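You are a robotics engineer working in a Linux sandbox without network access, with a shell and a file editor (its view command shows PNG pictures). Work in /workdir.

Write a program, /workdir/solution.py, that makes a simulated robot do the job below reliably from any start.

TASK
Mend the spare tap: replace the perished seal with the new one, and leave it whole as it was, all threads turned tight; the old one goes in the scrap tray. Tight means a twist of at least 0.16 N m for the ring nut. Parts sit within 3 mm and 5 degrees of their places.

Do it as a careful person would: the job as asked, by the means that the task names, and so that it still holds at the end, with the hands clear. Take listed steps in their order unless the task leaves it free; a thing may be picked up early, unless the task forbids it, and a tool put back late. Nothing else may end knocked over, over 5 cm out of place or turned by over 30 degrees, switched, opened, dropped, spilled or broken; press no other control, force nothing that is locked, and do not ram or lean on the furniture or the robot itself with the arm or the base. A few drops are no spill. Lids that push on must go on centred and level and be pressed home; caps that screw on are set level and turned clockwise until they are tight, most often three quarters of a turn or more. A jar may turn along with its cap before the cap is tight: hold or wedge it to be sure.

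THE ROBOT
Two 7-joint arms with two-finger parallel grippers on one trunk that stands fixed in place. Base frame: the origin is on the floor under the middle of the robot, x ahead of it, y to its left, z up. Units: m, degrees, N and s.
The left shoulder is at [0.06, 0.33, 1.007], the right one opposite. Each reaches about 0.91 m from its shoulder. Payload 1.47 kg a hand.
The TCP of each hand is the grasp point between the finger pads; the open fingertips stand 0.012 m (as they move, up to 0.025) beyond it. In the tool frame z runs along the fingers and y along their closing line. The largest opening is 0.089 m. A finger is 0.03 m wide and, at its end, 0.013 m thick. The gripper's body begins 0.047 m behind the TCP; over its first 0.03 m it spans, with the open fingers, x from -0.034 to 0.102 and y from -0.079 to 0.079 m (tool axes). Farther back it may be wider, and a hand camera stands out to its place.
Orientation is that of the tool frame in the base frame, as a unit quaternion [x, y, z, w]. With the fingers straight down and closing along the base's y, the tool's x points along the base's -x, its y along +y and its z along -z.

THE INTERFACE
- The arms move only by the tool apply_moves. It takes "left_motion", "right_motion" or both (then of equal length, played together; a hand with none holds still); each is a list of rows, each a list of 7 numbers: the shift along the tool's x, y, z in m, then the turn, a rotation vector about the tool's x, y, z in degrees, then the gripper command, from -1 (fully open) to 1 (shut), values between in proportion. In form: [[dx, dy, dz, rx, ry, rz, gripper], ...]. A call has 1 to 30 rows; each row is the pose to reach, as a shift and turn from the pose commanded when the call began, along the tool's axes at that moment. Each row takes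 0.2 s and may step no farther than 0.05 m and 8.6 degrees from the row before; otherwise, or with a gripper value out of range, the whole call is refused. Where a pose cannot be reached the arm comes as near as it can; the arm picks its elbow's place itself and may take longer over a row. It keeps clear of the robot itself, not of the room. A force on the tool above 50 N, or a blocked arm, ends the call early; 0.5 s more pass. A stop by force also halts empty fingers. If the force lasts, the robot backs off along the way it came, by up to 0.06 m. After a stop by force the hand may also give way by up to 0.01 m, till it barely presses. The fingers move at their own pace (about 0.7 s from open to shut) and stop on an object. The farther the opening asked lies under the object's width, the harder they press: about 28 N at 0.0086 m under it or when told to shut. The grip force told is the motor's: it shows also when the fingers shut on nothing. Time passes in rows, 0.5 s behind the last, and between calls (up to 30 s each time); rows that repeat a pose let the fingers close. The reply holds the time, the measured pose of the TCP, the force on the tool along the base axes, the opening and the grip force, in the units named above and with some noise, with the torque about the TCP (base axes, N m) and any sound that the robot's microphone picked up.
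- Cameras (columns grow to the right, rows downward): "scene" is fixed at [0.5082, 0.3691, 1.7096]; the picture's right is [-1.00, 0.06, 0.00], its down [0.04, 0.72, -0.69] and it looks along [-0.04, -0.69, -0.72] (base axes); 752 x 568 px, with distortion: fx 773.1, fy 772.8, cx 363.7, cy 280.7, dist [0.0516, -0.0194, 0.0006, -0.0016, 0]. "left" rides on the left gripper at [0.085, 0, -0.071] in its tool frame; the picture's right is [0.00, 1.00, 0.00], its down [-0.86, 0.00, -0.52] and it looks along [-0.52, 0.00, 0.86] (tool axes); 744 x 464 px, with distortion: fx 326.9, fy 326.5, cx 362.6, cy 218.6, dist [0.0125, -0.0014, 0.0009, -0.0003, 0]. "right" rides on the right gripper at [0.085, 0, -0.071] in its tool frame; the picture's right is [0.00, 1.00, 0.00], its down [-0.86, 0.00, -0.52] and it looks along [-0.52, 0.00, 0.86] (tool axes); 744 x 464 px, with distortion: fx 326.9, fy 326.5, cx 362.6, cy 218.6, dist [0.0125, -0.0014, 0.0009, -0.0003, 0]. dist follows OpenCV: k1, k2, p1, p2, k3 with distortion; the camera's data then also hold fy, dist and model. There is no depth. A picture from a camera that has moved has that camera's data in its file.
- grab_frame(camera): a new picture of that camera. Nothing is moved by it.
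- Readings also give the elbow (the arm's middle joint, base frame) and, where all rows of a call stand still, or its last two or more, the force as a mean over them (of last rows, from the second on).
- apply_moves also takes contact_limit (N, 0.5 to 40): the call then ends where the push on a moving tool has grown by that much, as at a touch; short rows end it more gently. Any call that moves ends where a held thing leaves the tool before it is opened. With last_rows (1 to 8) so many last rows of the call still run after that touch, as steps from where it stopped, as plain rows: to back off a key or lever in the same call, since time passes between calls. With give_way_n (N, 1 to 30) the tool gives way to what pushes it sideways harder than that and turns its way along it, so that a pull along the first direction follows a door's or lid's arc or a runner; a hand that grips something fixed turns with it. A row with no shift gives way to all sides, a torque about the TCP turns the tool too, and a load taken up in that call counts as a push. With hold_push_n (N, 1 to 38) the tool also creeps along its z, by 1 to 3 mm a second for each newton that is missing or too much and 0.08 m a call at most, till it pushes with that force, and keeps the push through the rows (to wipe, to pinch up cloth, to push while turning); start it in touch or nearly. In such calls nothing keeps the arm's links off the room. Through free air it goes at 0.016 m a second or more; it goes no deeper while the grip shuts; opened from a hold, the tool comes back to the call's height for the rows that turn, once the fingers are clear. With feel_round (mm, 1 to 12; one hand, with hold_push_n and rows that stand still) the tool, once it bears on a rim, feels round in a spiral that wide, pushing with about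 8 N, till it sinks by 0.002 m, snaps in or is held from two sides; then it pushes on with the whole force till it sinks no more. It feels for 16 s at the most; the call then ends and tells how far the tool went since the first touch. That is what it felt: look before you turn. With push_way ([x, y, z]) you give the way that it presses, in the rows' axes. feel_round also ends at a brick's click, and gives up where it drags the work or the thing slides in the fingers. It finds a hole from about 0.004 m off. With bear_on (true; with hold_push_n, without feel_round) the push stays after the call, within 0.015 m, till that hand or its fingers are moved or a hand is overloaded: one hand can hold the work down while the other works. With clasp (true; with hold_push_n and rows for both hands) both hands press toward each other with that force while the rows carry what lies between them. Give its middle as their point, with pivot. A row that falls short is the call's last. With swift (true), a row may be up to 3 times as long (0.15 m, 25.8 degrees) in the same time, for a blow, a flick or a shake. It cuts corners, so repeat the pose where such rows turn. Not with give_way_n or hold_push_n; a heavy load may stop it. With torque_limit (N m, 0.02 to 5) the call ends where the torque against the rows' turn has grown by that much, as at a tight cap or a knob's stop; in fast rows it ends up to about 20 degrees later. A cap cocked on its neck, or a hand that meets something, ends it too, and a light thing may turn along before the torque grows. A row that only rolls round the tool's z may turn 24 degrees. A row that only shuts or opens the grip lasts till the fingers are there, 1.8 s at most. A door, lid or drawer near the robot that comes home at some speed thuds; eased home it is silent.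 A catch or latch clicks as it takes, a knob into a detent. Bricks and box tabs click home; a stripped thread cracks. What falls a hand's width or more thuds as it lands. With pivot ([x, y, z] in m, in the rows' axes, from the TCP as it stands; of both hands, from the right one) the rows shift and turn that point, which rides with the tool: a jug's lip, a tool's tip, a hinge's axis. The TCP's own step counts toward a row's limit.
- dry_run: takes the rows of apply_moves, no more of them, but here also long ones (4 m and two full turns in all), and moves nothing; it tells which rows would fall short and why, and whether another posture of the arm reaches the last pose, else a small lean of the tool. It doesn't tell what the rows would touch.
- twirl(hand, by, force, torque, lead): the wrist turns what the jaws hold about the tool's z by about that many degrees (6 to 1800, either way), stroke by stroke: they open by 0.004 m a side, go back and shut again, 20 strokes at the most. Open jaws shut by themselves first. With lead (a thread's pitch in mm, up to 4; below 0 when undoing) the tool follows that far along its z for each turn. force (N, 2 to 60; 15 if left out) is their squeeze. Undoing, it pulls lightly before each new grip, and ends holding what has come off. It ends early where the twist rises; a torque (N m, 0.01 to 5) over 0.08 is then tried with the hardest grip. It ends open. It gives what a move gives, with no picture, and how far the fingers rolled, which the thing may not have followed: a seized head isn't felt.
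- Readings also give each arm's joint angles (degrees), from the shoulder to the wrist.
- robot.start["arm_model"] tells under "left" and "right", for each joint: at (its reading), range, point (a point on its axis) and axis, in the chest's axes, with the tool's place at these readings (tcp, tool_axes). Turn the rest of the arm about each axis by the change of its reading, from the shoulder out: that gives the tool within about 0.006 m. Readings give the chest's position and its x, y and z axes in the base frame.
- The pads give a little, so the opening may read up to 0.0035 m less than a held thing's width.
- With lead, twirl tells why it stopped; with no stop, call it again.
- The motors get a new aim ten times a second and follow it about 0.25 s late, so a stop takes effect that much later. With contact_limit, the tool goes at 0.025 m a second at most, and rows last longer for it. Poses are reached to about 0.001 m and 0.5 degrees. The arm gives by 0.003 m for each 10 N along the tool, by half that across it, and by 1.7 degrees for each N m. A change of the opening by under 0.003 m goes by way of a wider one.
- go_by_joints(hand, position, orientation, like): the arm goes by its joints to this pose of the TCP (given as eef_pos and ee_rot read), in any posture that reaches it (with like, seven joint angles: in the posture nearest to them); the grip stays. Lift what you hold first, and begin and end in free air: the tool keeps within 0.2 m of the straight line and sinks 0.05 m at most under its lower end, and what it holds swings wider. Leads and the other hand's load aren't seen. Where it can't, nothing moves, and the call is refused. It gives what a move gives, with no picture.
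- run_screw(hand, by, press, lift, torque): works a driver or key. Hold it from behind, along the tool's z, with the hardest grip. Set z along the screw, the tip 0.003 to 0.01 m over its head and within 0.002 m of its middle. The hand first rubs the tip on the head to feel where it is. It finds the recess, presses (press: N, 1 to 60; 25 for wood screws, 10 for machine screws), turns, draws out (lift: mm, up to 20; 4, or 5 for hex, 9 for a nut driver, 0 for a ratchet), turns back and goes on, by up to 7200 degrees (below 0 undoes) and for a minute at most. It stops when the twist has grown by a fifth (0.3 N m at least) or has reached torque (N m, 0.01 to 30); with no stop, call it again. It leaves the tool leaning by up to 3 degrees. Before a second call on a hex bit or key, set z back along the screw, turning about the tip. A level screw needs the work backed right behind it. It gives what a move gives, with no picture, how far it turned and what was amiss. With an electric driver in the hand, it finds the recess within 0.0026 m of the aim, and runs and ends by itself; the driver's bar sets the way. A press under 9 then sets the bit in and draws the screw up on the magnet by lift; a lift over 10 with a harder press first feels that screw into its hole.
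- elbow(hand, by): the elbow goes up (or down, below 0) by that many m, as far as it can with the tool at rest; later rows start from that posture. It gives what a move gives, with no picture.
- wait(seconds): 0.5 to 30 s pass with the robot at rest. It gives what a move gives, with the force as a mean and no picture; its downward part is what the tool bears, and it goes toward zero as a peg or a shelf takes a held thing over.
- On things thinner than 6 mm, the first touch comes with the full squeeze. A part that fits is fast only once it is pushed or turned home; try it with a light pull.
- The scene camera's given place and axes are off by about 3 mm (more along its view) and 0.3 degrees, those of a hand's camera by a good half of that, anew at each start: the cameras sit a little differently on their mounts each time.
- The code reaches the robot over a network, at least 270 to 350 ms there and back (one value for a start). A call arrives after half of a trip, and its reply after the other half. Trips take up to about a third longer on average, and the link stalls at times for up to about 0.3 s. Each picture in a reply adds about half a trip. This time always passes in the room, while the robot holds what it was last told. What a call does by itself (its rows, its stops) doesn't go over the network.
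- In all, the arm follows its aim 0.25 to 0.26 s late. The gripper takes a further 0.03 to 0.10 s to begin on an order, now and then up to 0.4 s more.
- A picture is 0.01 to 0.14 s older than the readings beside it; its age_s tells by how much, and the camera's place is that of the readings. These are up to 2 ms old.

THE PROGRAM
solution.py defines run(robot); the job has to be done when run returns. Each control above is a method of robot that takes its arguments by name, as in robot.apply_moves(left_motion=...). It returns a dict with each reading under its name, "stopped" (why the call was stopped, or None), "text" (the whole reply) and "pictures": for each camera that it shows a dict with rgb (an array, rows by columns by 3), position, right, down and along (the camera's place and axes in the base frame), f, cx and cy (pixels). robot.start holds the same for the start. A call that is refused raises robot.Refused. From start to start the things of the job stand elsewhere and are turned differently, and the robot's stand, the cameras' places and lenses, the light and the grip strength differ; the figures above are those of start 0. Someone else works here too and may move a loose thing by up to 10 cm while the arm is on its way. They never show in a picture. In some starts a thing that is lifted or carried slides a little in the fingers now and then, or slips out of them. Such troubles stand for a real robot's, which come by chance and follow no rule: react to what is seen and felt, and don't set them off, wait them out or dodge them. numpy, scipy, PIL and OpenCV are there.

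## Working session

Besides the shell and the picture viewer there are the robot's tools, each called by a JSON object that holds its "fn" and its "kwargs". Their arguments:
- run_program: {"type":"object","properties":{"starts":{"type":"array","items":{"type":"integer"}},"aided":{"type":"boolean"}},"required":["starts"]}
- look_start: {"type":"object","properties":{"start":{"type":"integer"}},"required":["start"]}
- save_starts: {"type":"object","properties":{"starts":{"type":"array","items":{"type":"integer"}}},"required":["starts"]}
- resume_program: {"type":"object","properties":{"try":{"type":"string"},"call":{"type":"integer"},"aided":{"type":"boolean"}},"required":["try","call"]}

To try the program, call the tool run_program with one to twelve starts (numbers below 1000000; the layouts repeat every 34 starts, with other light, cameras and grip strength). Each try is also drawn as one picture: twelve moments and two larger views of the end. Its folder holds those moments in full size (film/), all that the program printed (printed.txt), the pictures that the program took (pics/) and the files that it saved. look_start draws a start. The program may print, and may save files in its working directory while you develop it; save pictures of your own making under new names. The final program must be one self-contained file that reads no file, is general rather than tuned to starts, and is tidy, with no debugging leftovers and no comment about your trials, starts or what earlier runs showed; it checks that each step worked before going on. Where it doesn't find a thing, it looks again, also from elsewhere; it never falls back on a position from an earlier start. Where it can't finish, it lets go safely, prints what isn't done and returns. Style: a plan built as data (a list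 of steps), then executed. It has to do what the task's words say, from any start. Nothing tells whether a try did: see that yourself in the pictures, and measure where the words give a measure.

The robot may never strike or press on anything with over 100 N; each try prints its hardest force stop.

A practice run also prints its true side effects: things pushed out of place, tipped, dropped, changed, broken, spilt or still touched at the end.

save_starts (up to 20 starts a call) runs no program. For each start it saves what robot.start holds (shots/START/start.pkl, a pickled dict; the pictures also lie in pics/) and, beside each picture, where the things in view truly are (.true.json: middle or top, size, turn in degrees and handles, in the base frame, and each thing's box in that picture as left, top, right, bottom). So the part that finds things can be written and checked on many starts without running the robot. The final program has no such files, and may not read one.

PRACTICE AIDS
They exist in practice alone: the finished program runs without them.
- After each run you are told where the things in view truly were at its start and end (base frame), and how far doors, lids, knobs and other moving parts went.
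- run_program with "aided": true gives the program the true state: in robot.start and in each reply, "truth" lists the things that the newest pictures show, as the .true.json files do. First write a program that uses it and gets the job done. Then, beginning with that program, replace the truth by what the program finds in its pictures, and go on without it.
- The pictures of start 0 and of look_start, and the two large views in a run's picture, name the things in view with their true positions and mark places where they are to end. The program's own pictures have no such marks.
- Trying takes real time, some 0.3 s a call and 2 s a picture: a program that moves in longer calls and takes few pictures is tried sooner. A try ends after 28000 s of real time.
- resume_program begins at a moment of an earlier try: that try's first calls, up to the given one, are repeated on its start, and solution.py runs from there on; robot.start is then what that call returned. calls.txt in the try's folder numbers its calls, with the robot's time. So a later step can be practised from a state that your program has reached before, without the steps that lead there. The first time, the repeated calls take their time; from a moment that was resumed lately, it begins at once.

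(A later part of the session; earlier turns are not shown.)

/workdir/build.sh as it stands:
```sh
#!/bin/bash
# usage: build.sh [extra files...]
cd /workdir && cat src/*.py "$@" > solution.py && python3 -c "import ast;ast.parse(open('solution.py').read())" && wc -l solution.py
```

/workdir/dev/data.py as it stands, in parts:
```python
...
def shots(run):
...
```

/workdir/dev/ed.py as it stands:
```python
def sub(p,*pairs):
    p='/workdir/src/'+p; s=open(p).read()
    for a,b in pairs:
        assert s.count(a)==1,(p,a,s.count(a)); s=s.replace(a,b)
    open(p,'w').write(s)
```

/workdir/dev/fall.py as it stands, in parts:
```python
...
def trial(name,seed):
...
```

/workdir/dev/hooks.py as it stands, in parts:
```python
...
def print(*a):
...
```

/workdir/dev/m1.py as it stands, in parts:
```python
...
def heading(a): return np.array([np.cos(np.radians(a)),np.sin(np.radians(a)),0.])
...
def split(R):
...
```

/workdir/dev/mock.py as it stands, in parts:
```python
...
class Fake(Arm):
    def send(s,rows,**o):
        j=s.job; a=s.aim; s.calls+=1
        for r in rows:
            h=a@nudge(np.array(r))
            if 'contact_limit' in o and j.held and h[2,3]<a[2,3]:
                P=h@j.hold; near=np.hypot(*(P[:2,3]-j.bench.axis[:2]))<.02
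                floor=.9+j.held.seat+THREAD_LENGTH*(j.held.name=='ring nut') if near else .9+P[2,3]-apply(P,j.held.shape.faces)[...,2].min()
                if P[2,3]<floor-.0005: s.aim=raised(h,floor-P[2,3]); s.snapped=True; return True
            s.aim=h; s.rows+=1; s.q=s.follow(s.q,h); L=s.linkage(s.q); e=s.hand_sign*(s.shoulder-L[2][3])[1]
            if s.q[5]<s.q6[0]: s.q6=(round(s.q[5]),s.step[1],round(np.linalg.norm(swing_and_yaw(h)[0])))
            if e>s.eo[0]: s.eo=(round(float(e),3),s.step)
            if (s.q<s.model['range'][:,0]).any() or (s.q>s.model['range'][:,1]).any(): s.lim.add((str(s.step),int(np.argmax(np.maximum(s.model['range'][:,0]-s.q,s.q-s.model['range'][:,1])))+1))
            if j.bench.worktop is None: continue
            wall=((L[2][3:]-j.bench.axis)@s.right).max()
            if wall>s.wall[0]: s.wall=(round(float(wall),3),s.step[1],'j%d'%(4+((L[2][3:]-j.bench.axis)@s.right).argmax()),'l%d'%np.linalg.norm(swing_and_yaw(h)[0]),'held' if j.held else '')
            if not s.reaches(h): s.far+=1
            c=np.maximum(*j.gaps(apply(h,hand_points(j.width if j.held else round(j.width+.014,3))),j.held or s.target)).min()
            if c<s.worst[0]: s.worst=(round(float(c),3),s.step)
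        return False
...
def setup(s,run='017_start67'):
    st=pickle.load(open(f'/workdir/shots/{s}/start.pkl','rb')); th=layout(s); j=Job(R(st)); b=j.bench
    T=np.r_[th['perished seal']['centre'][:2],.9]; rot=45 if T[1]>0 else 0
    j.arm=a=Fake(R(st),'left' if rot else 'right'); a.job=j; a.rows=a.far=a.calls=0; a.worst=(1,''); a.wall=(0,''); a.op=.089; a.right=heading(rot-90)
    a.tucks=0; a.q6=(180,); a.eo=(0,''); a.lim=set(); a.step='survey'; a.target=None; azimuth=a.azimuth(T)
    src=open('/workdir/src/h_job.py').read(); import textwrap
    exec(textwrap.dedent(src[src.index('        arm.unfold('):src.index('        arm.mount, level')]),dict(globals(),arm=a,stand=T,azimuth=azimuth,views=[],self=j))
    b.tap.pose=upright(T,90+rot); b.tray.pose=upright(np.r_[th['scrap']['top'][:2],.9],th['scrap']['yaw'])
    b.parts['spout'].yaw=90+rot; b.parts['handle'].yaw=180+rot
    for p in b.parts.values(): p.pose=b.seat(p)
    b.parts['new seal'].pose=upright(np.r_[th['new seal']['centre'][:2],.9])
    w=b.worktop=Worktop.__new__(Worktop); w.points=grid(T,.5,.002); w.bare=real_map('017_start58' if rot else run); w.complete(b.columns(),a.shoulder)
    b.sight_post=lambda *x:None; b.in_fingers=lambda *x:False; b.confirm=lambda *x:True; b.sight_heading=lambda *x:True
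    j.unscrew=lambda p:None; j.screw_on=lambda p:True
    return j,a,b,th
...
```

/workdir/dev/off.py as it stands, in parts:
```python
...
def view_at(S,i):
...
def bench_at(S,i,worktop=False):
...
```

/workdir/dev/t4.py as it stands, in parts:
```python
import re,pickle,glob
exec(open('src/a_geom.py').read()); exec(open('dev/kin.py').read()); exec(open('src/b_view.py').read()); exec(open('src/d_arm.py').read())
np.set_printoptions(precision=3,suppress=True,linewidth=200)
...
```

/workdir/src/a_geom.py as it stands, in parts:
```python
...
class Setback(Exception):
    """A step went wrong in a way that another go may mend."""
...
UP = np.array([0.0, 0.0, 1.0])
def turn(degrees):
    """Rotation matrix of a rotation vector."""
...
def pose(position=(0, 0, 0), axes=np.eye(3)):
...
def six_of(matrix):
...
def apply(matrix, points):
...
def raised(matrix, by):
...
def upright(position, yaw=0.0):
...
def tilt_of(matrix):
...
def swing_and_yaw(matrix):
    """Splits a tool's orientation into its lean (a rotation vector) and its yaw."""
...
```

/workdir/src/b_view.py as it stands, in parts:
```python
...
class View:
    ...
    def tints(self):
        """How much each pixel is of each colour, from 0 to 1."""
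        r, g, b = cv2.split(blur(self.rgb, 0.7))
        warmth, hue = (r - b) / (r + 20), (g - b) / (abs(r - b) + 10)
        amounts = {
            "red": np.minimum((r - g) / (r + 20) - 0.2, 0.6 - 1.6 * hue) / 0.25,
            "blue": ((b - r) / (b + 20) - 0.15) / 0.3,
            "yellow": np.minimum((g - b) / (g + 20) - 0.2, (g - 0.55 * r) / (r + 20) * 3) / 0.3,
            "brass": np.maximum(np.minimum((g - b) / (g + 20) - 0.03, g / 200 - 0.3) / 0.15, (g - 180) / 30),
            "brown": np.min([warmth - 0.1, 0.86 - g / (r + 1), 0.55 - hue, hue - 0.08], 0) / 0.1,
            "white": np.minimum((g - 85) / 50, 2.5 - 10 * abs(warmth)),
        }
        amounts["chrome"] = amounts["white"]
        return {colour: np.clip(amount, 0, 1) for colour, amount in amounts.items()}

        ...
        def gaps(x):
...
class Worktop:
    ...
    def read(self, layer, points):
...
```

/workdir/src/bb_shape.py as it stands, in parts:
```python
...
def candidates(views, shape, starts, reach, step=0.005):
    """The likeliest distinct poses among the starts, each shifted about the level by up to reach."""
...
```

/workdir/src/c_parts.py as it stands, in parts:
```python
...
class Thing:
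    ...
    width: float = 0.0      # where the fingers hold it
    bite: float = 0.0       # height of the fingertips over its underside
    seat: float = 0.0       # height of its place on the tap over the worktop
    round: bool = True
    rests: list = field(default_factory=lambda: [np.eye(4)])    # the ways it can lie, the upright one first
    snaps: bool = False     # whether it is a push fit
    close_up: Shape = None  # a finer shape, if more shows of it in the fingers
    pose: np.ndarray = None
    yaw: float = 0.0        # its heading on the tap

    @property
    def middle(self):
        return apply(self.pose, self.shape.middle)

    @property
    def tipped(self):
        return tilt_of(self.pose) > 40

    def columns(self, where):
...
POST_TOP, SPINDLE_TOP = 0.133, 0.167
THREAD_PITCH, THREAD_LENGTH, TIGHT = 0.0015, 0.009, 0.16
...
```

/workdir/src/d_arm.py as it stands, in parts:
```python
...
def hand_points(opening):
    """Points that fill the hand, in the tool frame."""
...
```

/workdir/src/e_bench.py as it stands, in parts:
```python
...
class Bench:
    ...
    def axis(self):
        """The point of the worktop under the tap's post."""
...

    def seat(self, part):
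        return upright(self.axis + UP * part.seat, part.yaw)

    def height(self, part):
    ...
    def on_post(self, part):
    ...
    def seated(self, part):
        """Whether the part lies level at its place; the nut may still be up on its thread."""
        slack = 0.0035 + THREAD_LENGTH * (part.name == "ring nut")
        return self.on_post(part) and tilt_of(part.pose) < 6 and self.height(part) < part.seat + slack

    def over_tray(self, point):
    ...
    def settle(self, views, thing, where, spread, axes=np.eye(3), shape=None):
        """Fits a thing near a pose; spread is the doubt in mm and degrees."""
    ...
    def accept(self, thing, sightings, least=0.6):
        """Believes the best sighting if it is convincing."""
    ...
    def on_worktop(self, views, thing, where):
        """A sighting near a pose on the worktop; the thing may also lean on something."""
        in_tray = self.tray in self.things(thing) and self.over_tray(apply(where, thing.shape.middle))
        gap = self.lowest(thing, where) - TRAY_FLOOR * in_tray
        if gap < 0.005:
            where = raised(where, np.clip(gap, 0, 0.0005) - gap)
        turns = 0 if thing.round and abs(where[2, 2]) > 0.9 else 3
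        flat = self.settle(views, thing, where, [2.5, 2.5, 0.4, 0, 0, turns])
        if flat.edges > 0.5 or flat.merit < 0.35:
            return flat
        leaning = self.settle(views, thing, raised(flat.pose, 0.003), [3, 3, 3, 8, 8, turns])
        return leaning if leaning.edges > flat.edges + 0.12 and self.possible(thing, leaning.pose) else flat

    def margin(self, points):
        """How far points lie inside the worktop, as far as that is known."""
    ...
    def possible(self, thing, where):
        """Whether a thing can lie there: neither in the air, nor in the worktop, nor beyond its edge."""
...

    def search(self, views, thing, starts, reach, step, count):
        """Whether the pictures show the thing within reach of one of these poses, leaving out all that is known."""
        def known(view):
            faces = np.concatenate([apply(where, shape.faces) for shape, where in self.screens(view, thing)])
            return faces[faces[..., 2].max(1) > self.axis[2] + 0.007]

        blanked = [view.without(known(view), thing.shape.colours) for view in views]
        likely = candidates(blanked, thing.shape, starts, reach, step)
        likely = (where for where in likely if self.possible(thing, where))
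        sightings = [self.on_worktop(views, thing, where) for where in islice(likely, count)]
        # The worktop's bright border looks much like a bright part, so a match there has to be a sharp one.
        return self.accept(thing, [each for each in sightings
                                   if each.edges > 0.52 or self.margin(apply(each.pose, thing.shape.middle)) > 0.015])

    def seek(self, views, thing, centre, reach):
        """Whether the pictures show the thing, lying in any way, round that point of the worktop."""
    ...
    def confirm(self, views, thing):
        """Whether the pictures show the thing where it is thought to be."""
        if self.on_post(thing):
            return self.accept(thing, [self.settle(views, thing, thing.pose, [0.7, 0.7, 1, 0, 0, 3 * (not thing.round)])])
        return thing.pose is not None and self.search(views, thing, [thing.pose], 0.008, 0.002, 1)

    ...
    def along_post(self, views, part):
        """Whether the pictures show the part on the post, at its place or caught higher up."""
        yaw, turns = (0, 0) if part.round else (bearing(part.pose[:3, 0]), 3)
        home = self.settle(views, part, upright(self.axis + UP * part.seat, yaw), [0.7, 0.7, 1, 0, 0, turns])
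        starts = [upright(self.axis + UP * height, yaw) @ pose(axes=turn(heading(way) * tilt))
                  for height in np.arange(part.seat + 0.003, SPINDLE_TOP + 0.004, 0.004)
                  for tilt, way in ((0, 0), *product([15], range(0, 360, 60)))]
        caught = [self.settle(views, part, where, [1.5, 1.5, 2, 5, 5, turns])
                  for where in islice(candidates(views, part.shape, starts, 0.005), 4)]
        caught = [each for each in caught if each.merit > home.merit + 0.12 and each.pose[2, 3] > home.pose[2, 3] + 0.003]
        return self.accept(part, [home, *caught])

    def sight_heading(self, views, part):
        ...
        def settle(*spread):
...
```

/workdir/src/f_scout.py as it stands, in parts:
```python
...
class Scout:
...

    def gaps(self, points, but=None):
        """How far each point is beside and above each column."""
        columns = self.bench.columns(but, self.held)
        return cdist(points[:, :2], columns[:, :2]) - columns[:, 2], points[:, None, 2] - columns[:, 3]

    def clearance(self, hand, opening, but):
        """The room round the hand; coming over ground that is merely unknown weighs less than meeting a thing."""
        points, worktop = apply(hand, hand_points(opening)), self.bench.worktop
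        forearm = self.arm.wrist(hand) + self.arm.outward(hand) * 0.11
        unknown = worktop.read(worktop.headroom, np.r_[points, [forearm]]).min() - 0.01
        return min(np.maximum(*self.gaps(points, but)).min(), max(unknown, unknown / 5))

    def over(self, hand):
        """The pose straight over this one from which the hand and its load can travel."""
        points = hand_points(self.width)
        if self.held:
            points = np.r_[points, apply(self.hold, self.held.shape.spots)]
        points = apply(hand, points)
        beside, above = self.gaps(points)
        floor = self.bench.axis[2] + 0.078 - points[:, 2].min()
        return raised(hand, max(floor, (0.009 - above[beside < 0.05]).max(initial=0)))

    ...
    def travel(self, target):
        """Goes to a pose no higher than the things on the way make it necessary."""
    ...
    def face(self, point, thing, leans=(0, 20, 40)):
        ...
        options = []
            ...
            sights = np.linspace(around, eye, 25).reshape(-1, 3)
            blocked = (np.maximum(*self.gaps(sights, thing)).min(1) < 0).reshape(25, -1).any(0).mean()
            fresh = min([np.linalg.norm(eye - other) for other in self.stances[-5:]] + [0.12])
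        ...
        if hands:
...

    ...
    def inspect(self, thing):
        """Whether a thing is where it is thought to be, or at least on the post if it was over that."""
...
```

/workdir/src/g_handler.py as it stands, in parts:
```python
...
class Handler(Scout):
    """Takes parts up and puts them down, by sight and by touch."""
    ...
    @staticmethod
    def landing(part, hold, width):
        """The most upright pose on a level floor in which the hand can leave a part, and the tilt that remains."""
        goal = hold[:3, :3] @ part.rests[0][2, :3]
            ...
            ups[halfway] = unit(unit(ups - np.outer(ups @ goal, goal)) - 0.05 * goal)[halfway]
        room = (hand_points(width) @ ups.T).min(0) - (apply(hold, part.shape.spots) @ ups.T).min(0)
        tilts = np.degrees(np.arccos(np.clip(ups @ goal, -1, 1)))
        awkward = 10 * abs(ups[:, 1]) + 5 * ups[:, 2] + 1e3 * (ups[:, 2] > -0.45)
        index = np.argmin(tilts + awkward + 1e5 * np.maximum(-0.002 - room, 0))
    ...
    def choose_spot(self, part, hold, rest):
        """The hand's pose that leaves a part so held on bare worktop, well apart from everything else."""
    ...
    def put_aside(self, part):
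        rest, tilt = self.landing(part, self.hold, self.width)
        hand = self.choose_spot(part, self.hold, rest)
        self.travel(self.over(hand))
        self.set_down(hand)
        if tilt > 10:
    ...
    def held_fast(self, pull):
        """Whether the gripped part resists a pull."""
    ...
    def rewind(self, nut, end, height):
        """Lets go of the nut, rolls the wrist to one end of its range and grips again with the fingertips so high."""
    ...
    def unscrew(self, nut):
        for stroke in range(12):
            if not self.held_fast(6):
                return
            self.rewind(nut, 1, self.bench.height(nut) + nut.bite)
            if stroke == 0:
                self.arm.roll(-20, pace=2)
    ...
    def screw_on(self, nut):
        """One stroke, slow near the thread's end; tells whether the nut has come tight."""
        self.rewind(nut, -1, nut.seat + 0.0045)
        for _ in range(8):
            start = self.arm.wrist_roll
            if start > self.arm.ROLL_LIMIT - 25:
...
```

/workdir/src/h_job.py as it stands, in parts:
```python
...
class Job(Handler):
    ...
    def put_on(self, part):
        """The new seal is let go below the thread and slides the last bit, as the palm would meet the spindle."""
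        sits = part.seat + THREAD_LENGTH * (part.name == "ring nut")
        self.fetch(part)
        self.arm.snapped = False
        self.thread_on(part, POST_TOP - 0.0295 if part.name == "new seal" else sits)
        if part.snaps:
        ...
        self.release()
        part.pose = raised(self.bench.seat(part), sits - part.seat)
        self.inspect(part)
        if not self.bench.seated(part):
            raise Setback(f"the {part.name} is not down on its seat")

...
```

```bash
cd /workdir; export OMP_NUM_THREADS=1 OPENBLAS_NUM_THREADS=1; cp -r src /tmp/src_before_ctx; python3 - <<'E'
exec(open('/workdir/dev/ed.py').read())
sub('b_view.py',("(g - 180) / 30),","(g - 205) / 30),"))
sub('c_parts.py',("    yaw: float = 0.0        # its heading on the tap\n","    yaw: float = 0.0        # its heading on the tap\n    proud: float = 0.0      # how far over its seat it comes to rest on the post, unless it is screwed on\n"))
sub('e_bench.py',
('''        slack = 0.0035 + THREAD_LENGTH * (part.name == "ring nut")
        return self.on_post(part) and tilt_of(part.pose) < 6 and self.height(part) < part.seat + slack
''','''        slack = 0.0035 + THREAD_LENGTH * (part.name == "ring nut")
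        return self.on_post(part) and tilt_of(part.pose) < 6 and self.height(part) < part.seat + slack
'''),
('''        leaning = self.settle(views, thing, raised(flat.pose, 0.003), [3, 3, 3, 8, 8, turns])
        return leaning if leaning.edges > flat.edges + 0.12 and self.possible(thing, leaning.pose) else flat
''','''        leaning = self.settle(views, thing, raised(flat.pose, 0.003), [3, 3, 3, 8, 8, turns])
        propped = np.maximum(*self.gaps(apply(leaning.pose, thing.shape.spots), thing)).min() < 0.006
        return leaning if propped and leaning.edges > flat.edges + 0.12 and self.possible(thing, leaning.pose) else flat
'''),
('''    def seat(self, part):
        return upright(self.axis + UP * part.seat, part.yaw)
''','''    def gaps(self, points, *but):
        """How far each point is beside and above each column."""
        columns = self.columns(*but)
        return cdist(points[:, :2], columns[:, :2]) - columns[:, 2], points[:, None, 2] - columns[:, 3]

    def seat(self, part):
        return upright(self.axis + UP * (part.seat + part.proud), part.yaw)
'''),
('''        # The worktop's bright border looks much like a bright part, so a match there has to be a sharp one.
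        return self.accept(thing, [each for each in sightings
                                   if each.edges > 0.52 or self.margin(apply(each.pose, thing.shape.middle)) > 0.015])
''','''        return self.accept(thing, [each for each in sightings if each.edges > 0.55 or self.stands_out(thing, each.pose)])
'''),
('''    def search(self, views''','''    def stands_out(self, thing, where):
        """Whether a thing's colour would tell there: the worktop's border is bright, and the tray looks like brass."""
        middle = apply(where, thing.shape.middle)
        lost_in_tray = "brass" in thing.shape.colours and np.linalg.norm(middle - self.tray.middle) < 0.08
        return self.margin(middle) > 0.015 and not lost_in_tray

    def search(self, views'''),
('''        home = self.settle(views, part, upright(self.axis + UP * part.seat, yaw), [0.7, 0.7, 1, 0, 0, turns])
        starts = [upright(self.axis + UP * height, yaw) @ pose(axes=turn(heading(way) * tilt))
                  for height in np.arange(part.seat + 0.003, SPINDLE_TOP + 0.004, 0.004)
                  for tilt, way in ((0, 0), *product([15], range(0, 360, 60)))]
        caught = [self.settle(views, part, where, [1.5, 1.5, 2, 5, 5, turns])
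                  for where in islice(candidates(views, part.shape, starts, 0.005), 4)]
        caught = [each for each in caught if each.merit > home.merit + 0.12 and each.pose[2, 3] > home.pose[2, 3] + 0.003]
        return self.accept(part, [home, *caught])
''','''        seat = self.seat(part)[:3, 3]
        home = self.settle(views, part, upright(seat, yaw), [0.7, 0.7, 1, 0, 0, turns])
        tilts = (0, 0), *product([15], range(0, 360, 60)), *product([35], range(0, 360, 30))
        starts = [upright(np.r_[seat[:2], level], yaw) @ pose(axes=turn(heading(way) * tilt))
                  for level in np.arange(seat[2] + 0.003, self.axis[2] + SPINDLE_TOP + 0.004, 0.004) for tilt, way in tilts]
        caught = [self.settle(views, part, where, [1.5, 1.5, 2, 5, 5, turns])
                  for where in islice(candidates(views, part.shape, starts, 0.005), 5)]
        caught = [each for each in caught if each.merit > home.merit + 0.12 and each.pose[2, 3] > home.pose[2, 3] + 0.003]
        return self.accept(part, [each for each in (home, *caught) if each.pose[2, 3] > seat[2] - 0.003])
'''),
('''            return self.accept(thing, [self.settle(views, thing, thing.pose, [0.7, 0.7, 1, 0, 0, 3 * (not thing.round)])])
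''','''            sighting = self.settle(views, thing, thing.pose, [0.7, 0.7, 1, 0, 0, 3 * (not thing.round)])
            return sighting.pose[2, 3] > self.seat(thing)[2, 3] - 0.003 and self.accept(thing, [sighting])
'''))
sub('f_scout.py',
('''    def gaps(self, points, but=None):
        """How far each point is beside and above each column."""
        columns = self.bench.columns(but, self.held)
        return cdist(points[:, :2], columns[:, :2]) - columns[:, 2], points[:, None, 2] - columns[:, 3]

''',''),
('''        """The room round the hand; coming over ground that is merely unknown weighs less than meeting a thing."""''',
 '''        """The room round the hand. Ground that is merely unknown weighs less than a thing, but what is there may overhang."""'''),
('''        unknown = worktop.read(worktop.headroom, np.r_[points, [forearm]]).min() - 0.01
        return min(np.maximum(*self.gaps(points, but)).min(), max(unknown, unknown / 5))''',
'''        overhang = np.r_[np.interp(points[:, 2] - self.bench.axis[2], [0.02, 0.08, 0.16, 0.2], [0.01, 0.05, 0.05, 0.01]), 0.01]
        unknown = (worktop.read(worktop.headroom, np.r_[points, [forearm]]) - overhang).min()
        return min(np.maximum(*self.bench.gaps(points, but, self.held)).min(), max(unknown, unknown / 5))'''),
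("beside, above = self.gaps(points)","beside, above = self.bench.gaps(points, self.held)"),
("np.maximum(*self.gaps(sights, thing))","np.maximum(*self.bench.gaps(sights, thing, self.held))"))
sub('g_handler.py',
('''        """The most upright pose on a level floor in which the hand can leave a part, and the tilt that remains."""''',
 '''        """The best pose on a level floor in which the hand can leave a part, and how far that is from standing."""'''),
('''        room = (hand_points(width) @ ups.T).min(0) - (apply(hold, part.shape.spots) @ ups.T).min(0)
        tilts = np.degrees(np.arccos(np.clip(ups @ goal, -1, 1)))
''','''        hand = np.r_[hand_points(width), hand_points(width + 0.014)]
        room = (hand @ ups.T).min(0) - (apply(hold, part.shape.spots) @ ups.T).min(0)
        tilts = np.degrees(np.arccos(np.clip(ups @ goal, -1, 1)))
        if not part.round:      # the weight of a lever that points upwards helps the part to its feet
            tilts -= 30 * (ups - goal) @ hold[:3, 0]
'''),
('''            if not self.held_fast(6):
                return
''','''            if not self.held_fast(6):
                nut.proud = THREAD_LENGTH
                return
'''),
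('''        self.rewind(nut, -1, nut.seat + 0.0045)
''','''        self.rewind(nut, -1, nut.seat + 0.0045)
        nut.proud = 0.0
'''))
sub('h_job.py',
('''        sits = part.seat + THREAD_LENGTH * (part.name == "ring nut")
''',''),
('''if part.name == "new seal" else sits)''','''if part.name == "new seal" else part.seat + part.proud)'''),
('''        part.pose = raised(self.bench.seat(part), sits - part.seat)
''','''        part.pose = self.bench.seat(part)
'''))
E
grep -n "gaps\|\.seat(" src/*.py | cut -c1-150; sed -i 's/j\.gaps(apply(h,hand_points(j.width if j.held else round(j.width+.014,3))),j.held or s.target)/j.bench.gaps(apply(h,hand_points(j.width if j.held else round(j.width+.014,3))),j.held or s.target)/; s/j.unscrew=lambda p:None; j.screw_on=lambda p:True/j.unscrew=lambda p:setattr(p,"proud",THREAD_LENGTH); j.screw_on=lambda p:setattr(p,"proud",0) or True/' dev/mock.py
cat > /tmp/v1.py <<'E'
exec(open('/workdir/dev/off.py').read())
S=shots('041_start216'); b=bench_at(S,12,True); t=time.time()
p=b.parts['shroud']; print(b.along_post([view_at(S,i) for i in (12,13)],p), p.middle, apply(p.pose,UP*.0155), b.on_post(p), time.time()-t)
S=shots('041_start235')
for ii in (80,81),(86,87),(91,92),(94,95):
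    b=bench_at(S,ii[0],True); p=b.parts['ring nut']; p.proud=.009; print(ii,b.along_post([view_at(S,i) for i in ii],p))
b=bench_at(S,97,True); p=b.parts['ring nut']; print(b.seek([view_at(S,i) for i in (96,97)],p,b.axis,.125))
E
python3 /tmp/v1.py
```

```text
src/b_view.py:128:        def gaps(x):
src/b_view.py:135:            unknown = least_squares(gaps, unknown, loss=loss, x_scale=[1e-3] * 3 + [0.2] * 3 + [1e-3]).x
src/e_bench.py:24:    def gaps(self, points, *but):
src/e_bench.py:86:        propped = np.maximum(*self.gaps(apply(leaning.pose, thing.shape.spots), thing)).min() < 0.006
src/e_bench.py:126:            return sighting.pose[2, 3] > self.seat(thing)[2, 3] - 0.003 and self.accept(thing, [sighting])
src/e_bench.py:134:        seat = self.seat(part)[:3, 3]
src/e_bench.py:146:        starts = [self.seat(part) @ upright(0, yaw) for yaw in range(0, 360, 5)]
src/e_bench.py:179:            sighting = self.settle(views, thing, self.seat(thing), [spread, spread, 0, 0, 0, 0])
src/e_bench.py:183:                part.pose = self.seat(part)
src/e_bench.py:188:            part.pose = self.seat(part)
src/f_scout.py:39:        return min(np.maximum(*self.bench.gaps(points, but, self.held)).min(), max(unknown, unknown / 5))
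src/f_scout.py:47:        beside, above = self.bench.gaps(points, self.held)
src/f_scout.py:106:            blocked = (np.maximum(*self.bench.gaps(sights, thing, self.held)).min(1) < 0).reshape(25, -1).any(0).mean()
src/g_handler.py:43:            places = [part.pose] + ([] if part.round else [self.bench.seat(part)])
src/g_handler.py:66:        kept_free = [] if part is spout else [spout.columns(bench.seat(spout)), spout.columns(self.berth)]
src/h_job.py:94:        part.pose = self.bench.seat(part)
src/h_job.py:105:        nut.pose = self.bench.seat(nut)
src/h_job.py:125:            self.arm.move(*(self.hand_for(self.bench.seat(part) @ upright(0, each)) for each in offs), contact_limit=12)
  sight shroud [ 0.5901 -0.0647  1.0379] 39 -5.7 [0.5  0.92 1.   0.87]
True [ 0.5848 -0.073   1.0515] [ 0.5849 -0.073   1.0499] True 4.755188703536987
  sight ring nut [ 0.4341 -0.1646  1.0392] 34 9.5 [0.34 0.52 0.94 0.55]
(80, 81) False
  sight ring nut [ 0.4367 -0.1556  1.0322] 33 -6.8 [0.55 0.73 0.91 0.84]
(86, 87) True
  sight ring nut [ 0.4375 -0.1595  1.0271] 0 0.0 [0.25 0.39 0.95 0.4 ]
(91, 92) False
  sight ring nut [ 0.4397 -0.1594  1.0263] 0 0.0 [0.18 0.4  0.95 0.34]
(94, 95) False
False
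```

```bash
cd /workdir; python3 - <<'E'
import glob,re,collections
R=collections.defaultdict(list)
for f in sorted(glob.glob('runs/03[6-9]*/log.txt')+glob.glob('runs/04*/log.txt')):
    L=open(f).read().split('STEP ')
    for blk in L[1:]:
        head=blk.split('\n')[0].rsplit(' ',1)[0]
        if not (head.endswith('back') or head.startswith(('fit','again on','turn'))) or '!! Setback' in blk: continue
        tail=blk.split('   aim')[-1]
        s=re.findall(r'sight [a-z ]+ \[[^\]]*\] t(\d+) y\S+ \[([^\]]*)\]',tail)
        if s: R[head].append((float(s[-1][1].split()[3]),len(s),f[5:17]))
for k,v in R.items(): print(k,len(v),sorted(v)[:5],'second looks',sum(x[1]>1 for x in v))
E
export OMP_NUM_THREADS=1 OPENBLAS_NUM_THREADS=1; (timeout 550 python3 dev/mock.py $(seq 0 16) > /tmp/mockA.txt 2>&1 &) ; timeout 550 python3 dev/mock.py $(seq 17 33) > /tmp/mockB.txt 2>&1; sleep 5; cat /tmp/mockA.txt /tmp/mockB.txt | cut -c1-210
```

```text
again on spout 3 [(0.79, 1, '038_start180'), (0.84, 1, '038_start175'), (0.86, 1, '038_start175')] second looks 0
fit the new seal 21 [(0.61, 1, '040_start223'), (1.0, 1, '039_start219'), (1.0, 1, '040_start232'), (1.0, 1, '041_start235'), (1.01, 1, '039_start212')] second looks 0
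put the spout back 21 [(0.8, 1, '041_start235'), (0.82, 1, '039_start212'), (0.83, 1, '038_start175'), (0.83, 1, '039_start220'), (0.83, 1, '040_start227')] second looks 0
put the slip ring back 21 [(0.87, 1, '040_start227'), (0.9, 1, '040_start223'), (0.91, 1, '038_start180'), (0.91, 1, '040_start232'), (0.93, 1, '039_start220')] second looks 0
put the ring nut back 21 [(0.78, 2, '041_start235'), (1.07, 1, '038_start175'), (1.08, 1, '040_start223'), (1.09, 1, '040_start231'), (1.11, 1, '040_start230')] second looks 1
turn the ring nut tight 20 [(0.94, 1, '038_start175'), (0.96, 1, '040_start223'), (0.97, 1, '039_start208'), (0.97, 1, '040_start230'), (0.98, 1, '040_start232')] second looks 0
put the shroud back 20 [(0.88, 1, '038_start175'), (0.91, 1, '040_start232'), (0.93, 1, '040_start233'), (0.94, 1, '039_start220'), (0.95, 1, '039_start212')] second looks 0
put the handle back 20 [(0.78, 1, '040_start233'), (0.79, 1, '041_start226'), (0.8, 1, '038_start180'), (0.83, 1, '040_start223'), (0.84, 1, '040_start229')] second looks 0
0 rows 1487 far 0 tucks 2 elbow 0.035 q6 (24, ['old seal'], 35) wall (0.239, ['shroud'], 'j7', 'l0', 'held')  worst (0.001, ('put_on', ['handle'])) t 43.2 ['l54@-52', 'l35@-30']
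1 rows 1523 far 0 tucks 2 elbow 0.026 q6 (32, ['spout'], 40) wall (0.331, ['shroud'], 'j7', 'l0', 'held')  worst (0.001, ('put_on', ['handle'])) t 42.7 ['l55@-47', 'l35@-134']
2 rows 1531 far 0 tucks 6 elbow 0.018 q6 (25, ['old seal'], 55) wall (0.269, ['ring nut'], 'j7', 'l0', 'held')  worst (0.001, ('put_on', ['handle'])) t 43.3 ['l55@-39', 'l44@-63']
3 rows 1453 far 0 tucks 4 elbow 0.028 q6 (24, ['old seal'], 25) wall (0.331, ['shroud'], 'j7', 'l0', 'held')  worst (0.001, ('put_on', ['handle'])) t 43.9 [('take', 'handle', 6), 'l55@-42', 'l25@-10', ('put_', 
4 rows 1437 far 0 tucks 11 elbow 0.042 q6 (33, ['old seal'], 45) wall (0.312, ['spout'], 'j4', 'l39', '')  worst (0.001, ('put_on', ['handle'])) t 43.0 ['l55@-111', 'l44@-46']
5 rows 1450 far 0 tucks 6 elbow 0.03 q6 (28, ['spout'], 40) wall (0.33, ['slip ring'], 'j7', 'l0', 'held')  worst (0.001, ('put_on', ['handle'])) t 32.2 ['l55@-44', 'l35@-84']
6 rows 1433 far 0 tucks 1 elbow 0.022 q6 (39, ['spout'], 40) wall (0.235, ['old seal'], 'j7', 'l10', '')  worst (0.001, ('put_on', ['handle'])) t 30.1 ['l54@-50', 'l25@-139']
7 rows 1428 far 0 tucks 2 elbow 0.025 q6 (31, ['old seal'], 29) wall (0.3, ['ring nut'], 'j7', 'l0', 'held')  worst (0.001, ('put_on', ['handle'])) t 28.3 ['l54@-53', 'l24@26']
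8 rows 1482 far 0 tucks 1 elbow 0.004 q6 (46, ['old seal'], 55) wall (0.3, ['shroud'], 'j7', 'l0', 'held')  worst (0.001, ('put_on', ['handle'])) t 31.6 ['l55@-44', 'l25@-100']
9 rows 1470 far 0 tucks 5 elbow 0.028 q6 (26, ['old seal'], 25) wall (0.316, ['shroud'], 'j7', 'l0', 'held')  worst (0.001, ('put_on', ['handle'])) t 50.3 ['l54@-50', 'l25@16']
10 rows 1481 far 0 tucks 3 elbow 0.026 q6 (25, ['old seal'], 33) wall (0.331, ['shroud'], 'j7', 'l0', 'held')  worst (0.001, ('put_on', ['handle'])) t 29.7 ['l55@-42', 'l25@23']
11 rows 1418 far 0 tucks 3 elbow 0.016 q6 (28, ['spout'], 40) wall (0.316, ['shroud'], 'j7', 'l0', 'held')  worst (0.001, ('put_on', ['handle'])) t 32.2 ['l55@-45', 'l45@-41']
12 rows 1547 far 0 tucks 2 elbow 0.022 q6 (30, ['old seal'], 25) wall (0.299, ['handle'], 'j7', 'l0', 'held')  worst (0.001, ('put_on', ['handle'])) t 32.8 [('take', 'slip ring', 4), 'l54@-57', 'l24@18']
17 rows 1430 far 0 tucks 2 elbow 0.026 q6 (24, ['old seal'], 35) wall (0.331, ['shroud'], 'j7', 'l0', 'held')  worst (0.001, ('put_on', ['handle'])) t 35.1 [('take', 'handle', 6), 'l55@-44', 'l35@-27', ('put_',
18 rows 1477 far 0 tucks 1 elbow 0.012 q6 (24, ['old seal'], 25) wall (0.285, ['slip ring'], 'j7', 'l0', 'held')  worst (0.001, ('put_on', ['handle'])) t 35.1 ['l55@-44', 'l25@5']
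19 rows 1456 far 0 tucks 2 elbow 0.02 q6 (32, ['spout'], 40) wall (0.319, ['handle'], 'j7', 'l0', 'held')  worst (0.001, ('put_on', ['handle'])) t 42.7 ['l55@-47', 'l45@-54']
20 rows 1400 far 0 tucks 1 elbow 0.021 q6 (24, ['old seal'], 25) wall (0.301, ['shroud'], 'j7', 'l0', 'held')  worst (0.001, ('put_on', ['handle'])) t 29.2 ['l55@-45', 'l24@-10', ('put_', 'new seal', 5)]
21 rows 1534 far 0 tucks 4 elbow 0.029 q6 (28, ['spout'], 40) wall (0.331, ['shroud'], 'j7', 'l0', 'held')  worst (0.001, ('put_on', ['slip ring'])) t 37.9 ['l55@-44', 'l35@-43']
22 rows 1510 far 0 tucks 4 elbow 0.031 q6 (22, ['old seal'], 35) wall (0.315, ['ring nut'], 'j7', 'l0', 'held')  worst (0.001, ('put_on', ['handle'])) t 33.0 ['l55@-44', 'l35@-27']
23 rows 1466 far 0 tucks 2 elbow 0.022 q6 (31, ['old seal'], 55) wall (0.314, ['ring nut'], 'j7', 'l0', 'held')  worst (0.001, ('put_on', ['handle'])) t 38.5 ['l55@-42', 'l35@-92']
24 rows 1556 far 0 tucks 1 elbow 0.026 q6 (32, ['new seal'], 30) wall (0.174, ['old seal'], 'j7', 'l35', 'held')  worst (0.001, ('put_on', ['handle'])) t 50.3 [('take', 'slip ring', 6), 'l55@124', 'l35@41', ('s
25 rows 1532 far 0 tucks 6 elbow 0.029 q6 (24, ['old seal'], 55) wall (0.3, ['slip ring'], 'j7', 'l0', 'held')  worst (0.001, ('put_on', ['handle'])) t 47.2 ['l55@-39', 'l35@-58']
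26 rows 1442 far 0 tucks 6 elbow 0.04 q6 (33, ['old seal'], 45) wall (0.315, ['shroud'], 'j7', 'l0', 'held')  worst (0.001, ('put_on', ['handle'])) t 46.4 ['l55@-111', 'l45@-41']
27 rows 1442 far 0 tucks 5 elbow 0.026 q6 (28, ['spout'], 40) wall (0.329, ['ring nut'], 'j7', 'l0', 'held')  worst (0.001, ('put_on', ['handle'])) t 33.8 ['l55@-44', 'l35@-43']
28 rows 1615 far 0 tucks 4 elbow 0.017 q6 (34, ['old seal'], 55) wall (0.301, ['shroud'], 'j7', 'l0', 'held')  worst (0.001, ('put_on', ['handle'])) t 47.9 ['l55@-42', 'l34@-157']
29 rows 1554 far 0 tucks 4 elbow 0.026 q6 (24, ['old seal'], 25) wall (0.315, ['shroud'], 'j7', 'l0', 'held')  worst (0.001, ('put_on', ['slip ring'])) t 34.6 ['l54@-53', 'l25@-4']
```

```bash
cd /workdir; grep -h "take\|put_', \|FAIL" /tmp/mockA.txt /tmp/mockB.txt | sed 's/rows.* t / t /' | cut -c1-260; export OMP_NUM_THREADS=1 OPENBLAS_NUM_THREADS=1; python3 -m cProfile -s cumtime dev/mock.py 9 2>&1 | head -32 | cut -c1-150
```

```text
3  t 43.9 [('take', 'handle', 6), 'l55@-42', 'l25@-10', ('put_', 'handle', 6)]
12  t 32.8 [('take', 'slip ring', 4), 'l54@-57', 'l24@18']
17  t 35.1 [('take', 'handle', 6), 'l55@-44', 'l35@-27', ('put_', 'handle', 6)]
20  t 29.2 ['l55@-45', 'l24@-10', ('put_', 'new seal', 5)]
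24  t 50.3 [('take', 'slip ring', 6), 'l55@124', 'l35@41', ('scra', 'old seal', 4), ('put_', 'new seal', 2), ('put_', 'slip ring', 6)]
9 rows 1470 far 0 tucks 5 elbow 0.028 q6 (26, ['old seal'], 25) wall (0.316, ['shroud'], 'j7', 'l0', 'held')  worst (0.001, ('put_on', ['handle'])) t 
         13543267 function calls (13513467 primitive calls) in 65.283 seconds

   Ordered by: cumulative time

   ncalls  tottime  percall  cumtime  percall filename:lineno(function)
    553/1    0.092    0.000   65.303   65.303 {built-in method builtins.exec}
        1    0.000    0.000   65.303   65.303 mock.py:1(<module>)
        1    0.001    0.001   63.922   63.922 mock.py:59(mock)
        5    0.000    0.000   38.238    7.648 <string>:1638(take_off)
       31    0.000    0.000   37.558    1.212 mock.py:61(logged)
       31    0.089    0.003   37.557    1.212 <string>:1172(best)
        5    0.000    0.000   33.133    6.627 <string>:1437(put_aside)
        6    0.002    0.000   32.947    5.491 <string>:1325(choose_spot)
    24283    0.084    0.000   21.148    0.001 {built-in method builtins.all}
     7668    3.739    0.000   19.415    0.003 <string>:936(gaps)
63520/52278    0.135    0.000   18.021    0.000 {built-in method builtins.sorted}
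     5809    0.879    0.000   17.106    0.003 <string>:1336(options)
       45    0.009    0.000   16.593    0.369 <string>:1185(travel)
       51    0.002    0.000   14.949    0.293 <string>:899(glide)
       12    0.000    0.000   12.746    1.062 <string>:1620(pick)
       14    0.001    0.000   12.048    0.861 <string>:1252(arrive)
    16462    3.158    0.000   11.524    0.001 <string>:846(linkage)
       13    0.001    0.000   11.456    0.881 <string>:1395(grip)
    37794    0.900    0.000   11.396    0.000 <string>:730(reaches)
     3978    0.853    0.000   11.310    0.003 <string>:857(follow)
        6    0.000    0.000   11.187    1.865 <string>:1657(put_on)
     2764    0.021    0.000   10.834    0.004 <string>:1158(usable)
     3395    0.976    0.000   10.799    0.003 <string>:1148(over)
     7676    0.218    0.000   10.570    0.001 <string>:933(columns)
      131    0.021    0.000   10.490    0.080 <string>:790(play)
    62471    1.909    0.000   10.284    0.000 <string>:501(columns)
```

```bash
cd /workdir; python3 - <<'E'
exec(open('/workdir/dev/ed.py').read())
sub('h_job.py',('''        self.inspect(part)
        if not self.bench.seated(part):
            raise Setback(f"the {part.name} is not down on its seat")''','''        if not (self.inspect(part) and self.bench.seated(part)):
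            raise Setback(f"the {part.name} is not seen down on its seat")'''))
E
export OMP_NUM_THREADS=1 OPENBLAS_NUM_THREADS=1; (timeout 400 python3 dev/fall.py spout 0 12 > /tmp/fA.txt 2>&1 &) ; timeout 400 python3 dev/fall.py handle 0 14 > /tmp/fB.txt 2>&1; cat /tmp/fA.txt /tmp/fB.txt | cut -c1-200
```

```text
    spout 0 L 28 rest 0 at [10. -1.] gap 3 g11 ok worst 0.01 
    spout 1 L 16 rest 0 at [ 8. 11.] gap 13 g3 ok worst 0.002 
    spout 2 L 28 rest 0 at [23. -5.] gap 87 g-9 ok worst 0.028 
BAD spout 3 L 27 rest 2 at [-4. 22.] gap 113 g-3m there is no room for the spout worst 0.03 
BAD spout 4 L 24 rest 3 at [16.  9.] gap 48 g1m t99>2 g14m there is no room for the spout worst 0.005 
BAD spout 5 L 22 rest 3 at [ 4. 12.] gap 54 g15m t93>3 g21m t87>2 g0m t17>0 g20 ok worst 0.005 wall 0.312 j7 l13 held 
BAD spout 6 L 15 rest 2 at [7. 5.] gap 24 g9m there is no room for the spout worst 0.006 
BAD spout 7 L 32 rest 2 at [5. 5.] gap 10 g-12m there is no room for the spout worst -0.014 
    handle 0 L 28 rest 3 at [  9. -26.] gap 11 g32m t83>2 g11m t39>0 g13 ok worst 0.007 
    handle 1 L 16 rest 2 at [ 13. -10.] gap 6 g-4m t30>0 g8 ok worst -0.002 
    handle 2 L 28 rest 0 at [ 10. -15.] gap 40 g20 ok worst 0.017 
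    handle 3 L 27 rest 3 at [-3. 19.] gap 31 g-2m t128>3 g20m t106>1 g13m t30>0 g21 ok worst -0.001 
    handle 4 L 24 rest 4 at [16.  6.] gap 59 g-3 ok worst 0.01 
BAD handle 5 L 22 rest 2 at [5. 9.] gap 6 g-10m t37>0 g30 ok worst -0.01 wall 0.314 j7 l0 held 
    handle 6 L 15 rest 2 at [-11.  -9.] gap 9 g34m t29>0 g23 ok worst 0.015 
    handle 7 L 32 rest 3 at [  3. -20.] gap 11 g18m t83>0 g15 ok worst -0.003 
    handle 8 L 24 rest 2 at [10. 10.] gap 47 g19m t39>0 g28 ok worst 0.008 
    handle 9 L 14 rest 4 at [15.  5.] gap 41 g18m g17 ok worst 0.013 
    handle 10 L 26 rest 2 at [14. -6.] gap 48 g17m t30>0 g12 ok worst 0.01 
    handle 11 L 4 rest 0 at [14. -5.] gap 51 g10 ok worst 0.02 
    handle 12 L 20 rest 1 at [ 17. -12.] gap 72 g-3m t37>0 g41 ok worst 0.026 
    handle 13 L 30 rest 4 at [15. -4.] gap 8 g-2 ok worst 0.0 
bad 1
```

```bash
cd /workdir; python3 - <<'E'
exec(open('/workdir/dev/ed.py').read())
sub('f_scout.py',('''        overhang = np.r_[np.interp(points[:, 2] - self.bench.axis[2], [0.02, 0.08, 0.16, 0.2], [0.01, 0.05, 0.05, 0.01]), 0.01]
        unknown = (worktop.read(worktop.headroom, np.r_[points, [forearm]]) - overhang).min()
        return min(np.maximum(*self.bench.gaps(points, but, self.held)).min(), max(unknown, unknown / 5))''',
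'''        inside = worktop.read(worktop.headroom, np.r_[points, [forearm]]) - 0.01
        overhang = np.interp(points[:, 2] - self.bench.axis[2], [0.02, 0.08, 0.16, 0.2], [0, 0.045, 0.045, 0])
        unknown = min(max(inside.min(), inside.min() / 5), max(0.015 + (inside[:-1] - overhang).min() / 4, 0.0055))
        return min(np.maximum(*self.bench.gaps(points, but, self.held)).min(), unknown)'''))
E
export OMP_NUM_THREADS=1 OPENBLAS_NUM_THREADS=1; (timeout 500 python3 dev/fall.py spout 3 6 > /tmp/fA.txt 2>&1 &) ; timeout 500 python3 dev/fall.py spout 6 10 > /tmp/fB.txt 2>&1; cat /tmp/fA.txt /tmp/fB.txt | cut -c1-200
```

```text
BAD spout 3 L 27 rest 2 at [-4. 22.] gap 113 g10m there is no room for the spout worst 0.03 
BAD spout 4 L 24 rest 3 at [17.  9.] gap 13 g6m t81>2 g-8m there is no room for the spout worst -0.007 
BAD spout 5 L 22 rest 3 at [ 4. 12.] gap 54 g15m t93>3 g19m t87>2 g13m t17>0 g19 ok worst 0.005 wall 0.312 j7 l13 held 
bad 3

BAD spout 9 L 14 rest 3 at [15.  5.] gap 24 g18m t87>2 g11m there is no room for the spout worst 0.012 
    spout 10 L 26 rest 0 at [-3. 10.] gap 35 g2 ok worst 0.015 
    spout 6 L 15 rest 2 at [ 4. 15.] gap 38 g13m t32>0 g14 ok worst 0.016 
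BAD spout 7 L 32 rest 2 at [5. 5.] gap 10 g-12m t15>0 g8 ok worst -0.014 
BAD spout 8 L 24 rest 3 at [ 3. 14.] gap 0 g5m t70>1 g-3m there is no room for the spout worst -0.004 
    spout 9 L 14 rest 3 at [ 2. 11.] gap 10 g18m t71>2 g14m t32>0 g21 ok worst 0.016 
bad 2
```

```bash
cd /workdir; pkill -f fall.py; export OMP_NUM_THREADS=1 OPENBLAS_NUM_THREADS=1; cat > /tmp/v1.py <<'E'
import sys
src=open('/workdir/dev/fall.py').read().split("\nif __name__")[0]
exec(src)
_cs=Handler.choose_spot
def cs(self,part,hold,rest):
    if self.makeshift:
        h=rest@np.linalg.inv(hold); print('   landing tilt',round(tilt_of(rest)),'lean',np.linalg.norm(swing_and_yaw(h)[0]).round(),'hand in part',six_of(np.linalg.inv(hold)).round(3), 'z',h[2,3])
        best=self.best; rooms=[]
        def lg(options,but,least):
            options=list(options); o=best(options,but,least); print('      options',len(options),'usable',sum(all(map(self.usable,x.hands)) for x in options[:200]),'max room',max([x.room for x in options],default=None)); return o
        self.best=lg
        try: return _cs(self,part,hold,rest)
        finally: self.best=best
    return _cs(self,part,hold,rest)
Handler.choose_spot=cs
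trial('spout',int(sys.argv[1]))
E
(timeout 500 python3 /tmp/v1.py 3 > /tmp/fA.txt 2>&1 &); timeout 500 python3 /tmp/v1.py 8; cat /tmp/fA.txt
```

```text
   landing tilt 71 lean 63.0 hand in part [  0.062  -0.013   0.013 -49.78  -12.163  -5.672] z 0.07279982736078552
      options 61 usable 61 max room 0.006035430675423892
   landing tilt 18 lean 62.0 hand in part [   0.055   -0.016    0.029 -107.394   -0.672  -23.809] z 0.04682072552769166
      options 32 usable 29 max room -0.001814646512555881
      options 0 usable 0 max room None
BAD spout 8 L 24 rest 3 at [ 3. 14.] gap 0 g5m t70>1 g-3m there is no room for the spout worst -0.004 
   landing tilt 35 lean 63.0 hand in part [   0.064    0.016    0.022   29.738  115.286 -134.141] z 0.0572011591999357
      options 134 usable 103 max room 0.0019115074720587044
      options 18 usable 18 max room -0.0033795494768467794
BAD spout 3 L 27 rest 2 at [-4. 22.] gap 113 g10m there is no room for the spout worst 0.03 
```

```bash
cd /workdir; python3 - <<'E'
exec(open('/workdir/dev/ed.py').read())
sub('g_handler.py',('''    def landing(part, hold, width):
        """The best pose on a level floor in which the hand can leave a part, and how far that is from standing."""''',
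'''    def landing(part, hold, width, lean=63):
        """The best pose on a level floor in which a hand that may lean so far can leave a part, and how unsteady it is."""'''),
("1e3 * (ups[:, 2] > -0.45)","1e3 * (ups[:, 2] > -heading(lean)[0])"),
('''        rest, tilt = self.landing(part, self.hold, self.width)
        hand = self.choose_spot(part, self.hold, rest)
        self.travel(self.over(hand))
''','''        for lean in 63, 50, 30:
            rest, tilt = self.landing(part, self.hold, self.width, lean)
            with suppress(Setback):
                hand = self.choose_spot(part, self.hold, rest)
                break
        else:
            raise Setback(f"there is no room for the {part.name}")
        self.travel(self.over(hand))
'''))
E
export OMP_NUM_THREADS=1 OPENBLAS_NUM_THREADS=1; (timeout 500 python3 dev/fall.py spout 3 5 > /tmp/fA.txt 2>&1 &) ; timeout 500 python3 dev/fall.py spout 8 9 > /tmp/fB.txt 2>&1; sleep 30; cat /tmp/fA.txt /tmp/fB.txt | cut -c1-200; for r in 039_start212 029_start171; do grep -A60 "spout.*left the tool\|spout slipped" runs/$r/log.txt | grep "sight spout \[" | awk '{print $NF}' | head -4 | xargs; done
```

```text
    spout 3 L 27 rest 2 at [-4. 22.] gap 113 g6m t17>0 g12 ok worst 0.0 
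    spout 4 L 24 rest 3 at [17.  9.] gap 13 g6m t83>2 g-2m t25>0 g10 ok worst -0.0 
bad 0
    spout 8 L 24 rest 3 at [ 3. 14.] gap 0 g5m t77>1 g8m t43>1 g1m t35>0 g6 ok worst -0.002 
bad 0
T7 T7 T7 T1
T7 T7 T7 T1
```

```bash
cd /workdir; cat > dev/faultlist.py <<'E'
AIM = {}; SKEW = {}; AGAIN = {}
DROP = {216: {('shroud', 1): 0.1}}
DRILL = {236: [("take the handle off", None, 0), ("take the handle off", "handle", 4)], 237: [("take the handle off", None, 0), ("take the handle off", "handle", 4)],
         216: [("take the shroud off", None, 0)], 238: [("take the spout off", None, 0), ("take the spout off", "spout", 2)]}
E
./build.sh dev/hooks.py dev/faults.py
```

```text
1905 solution.py
```

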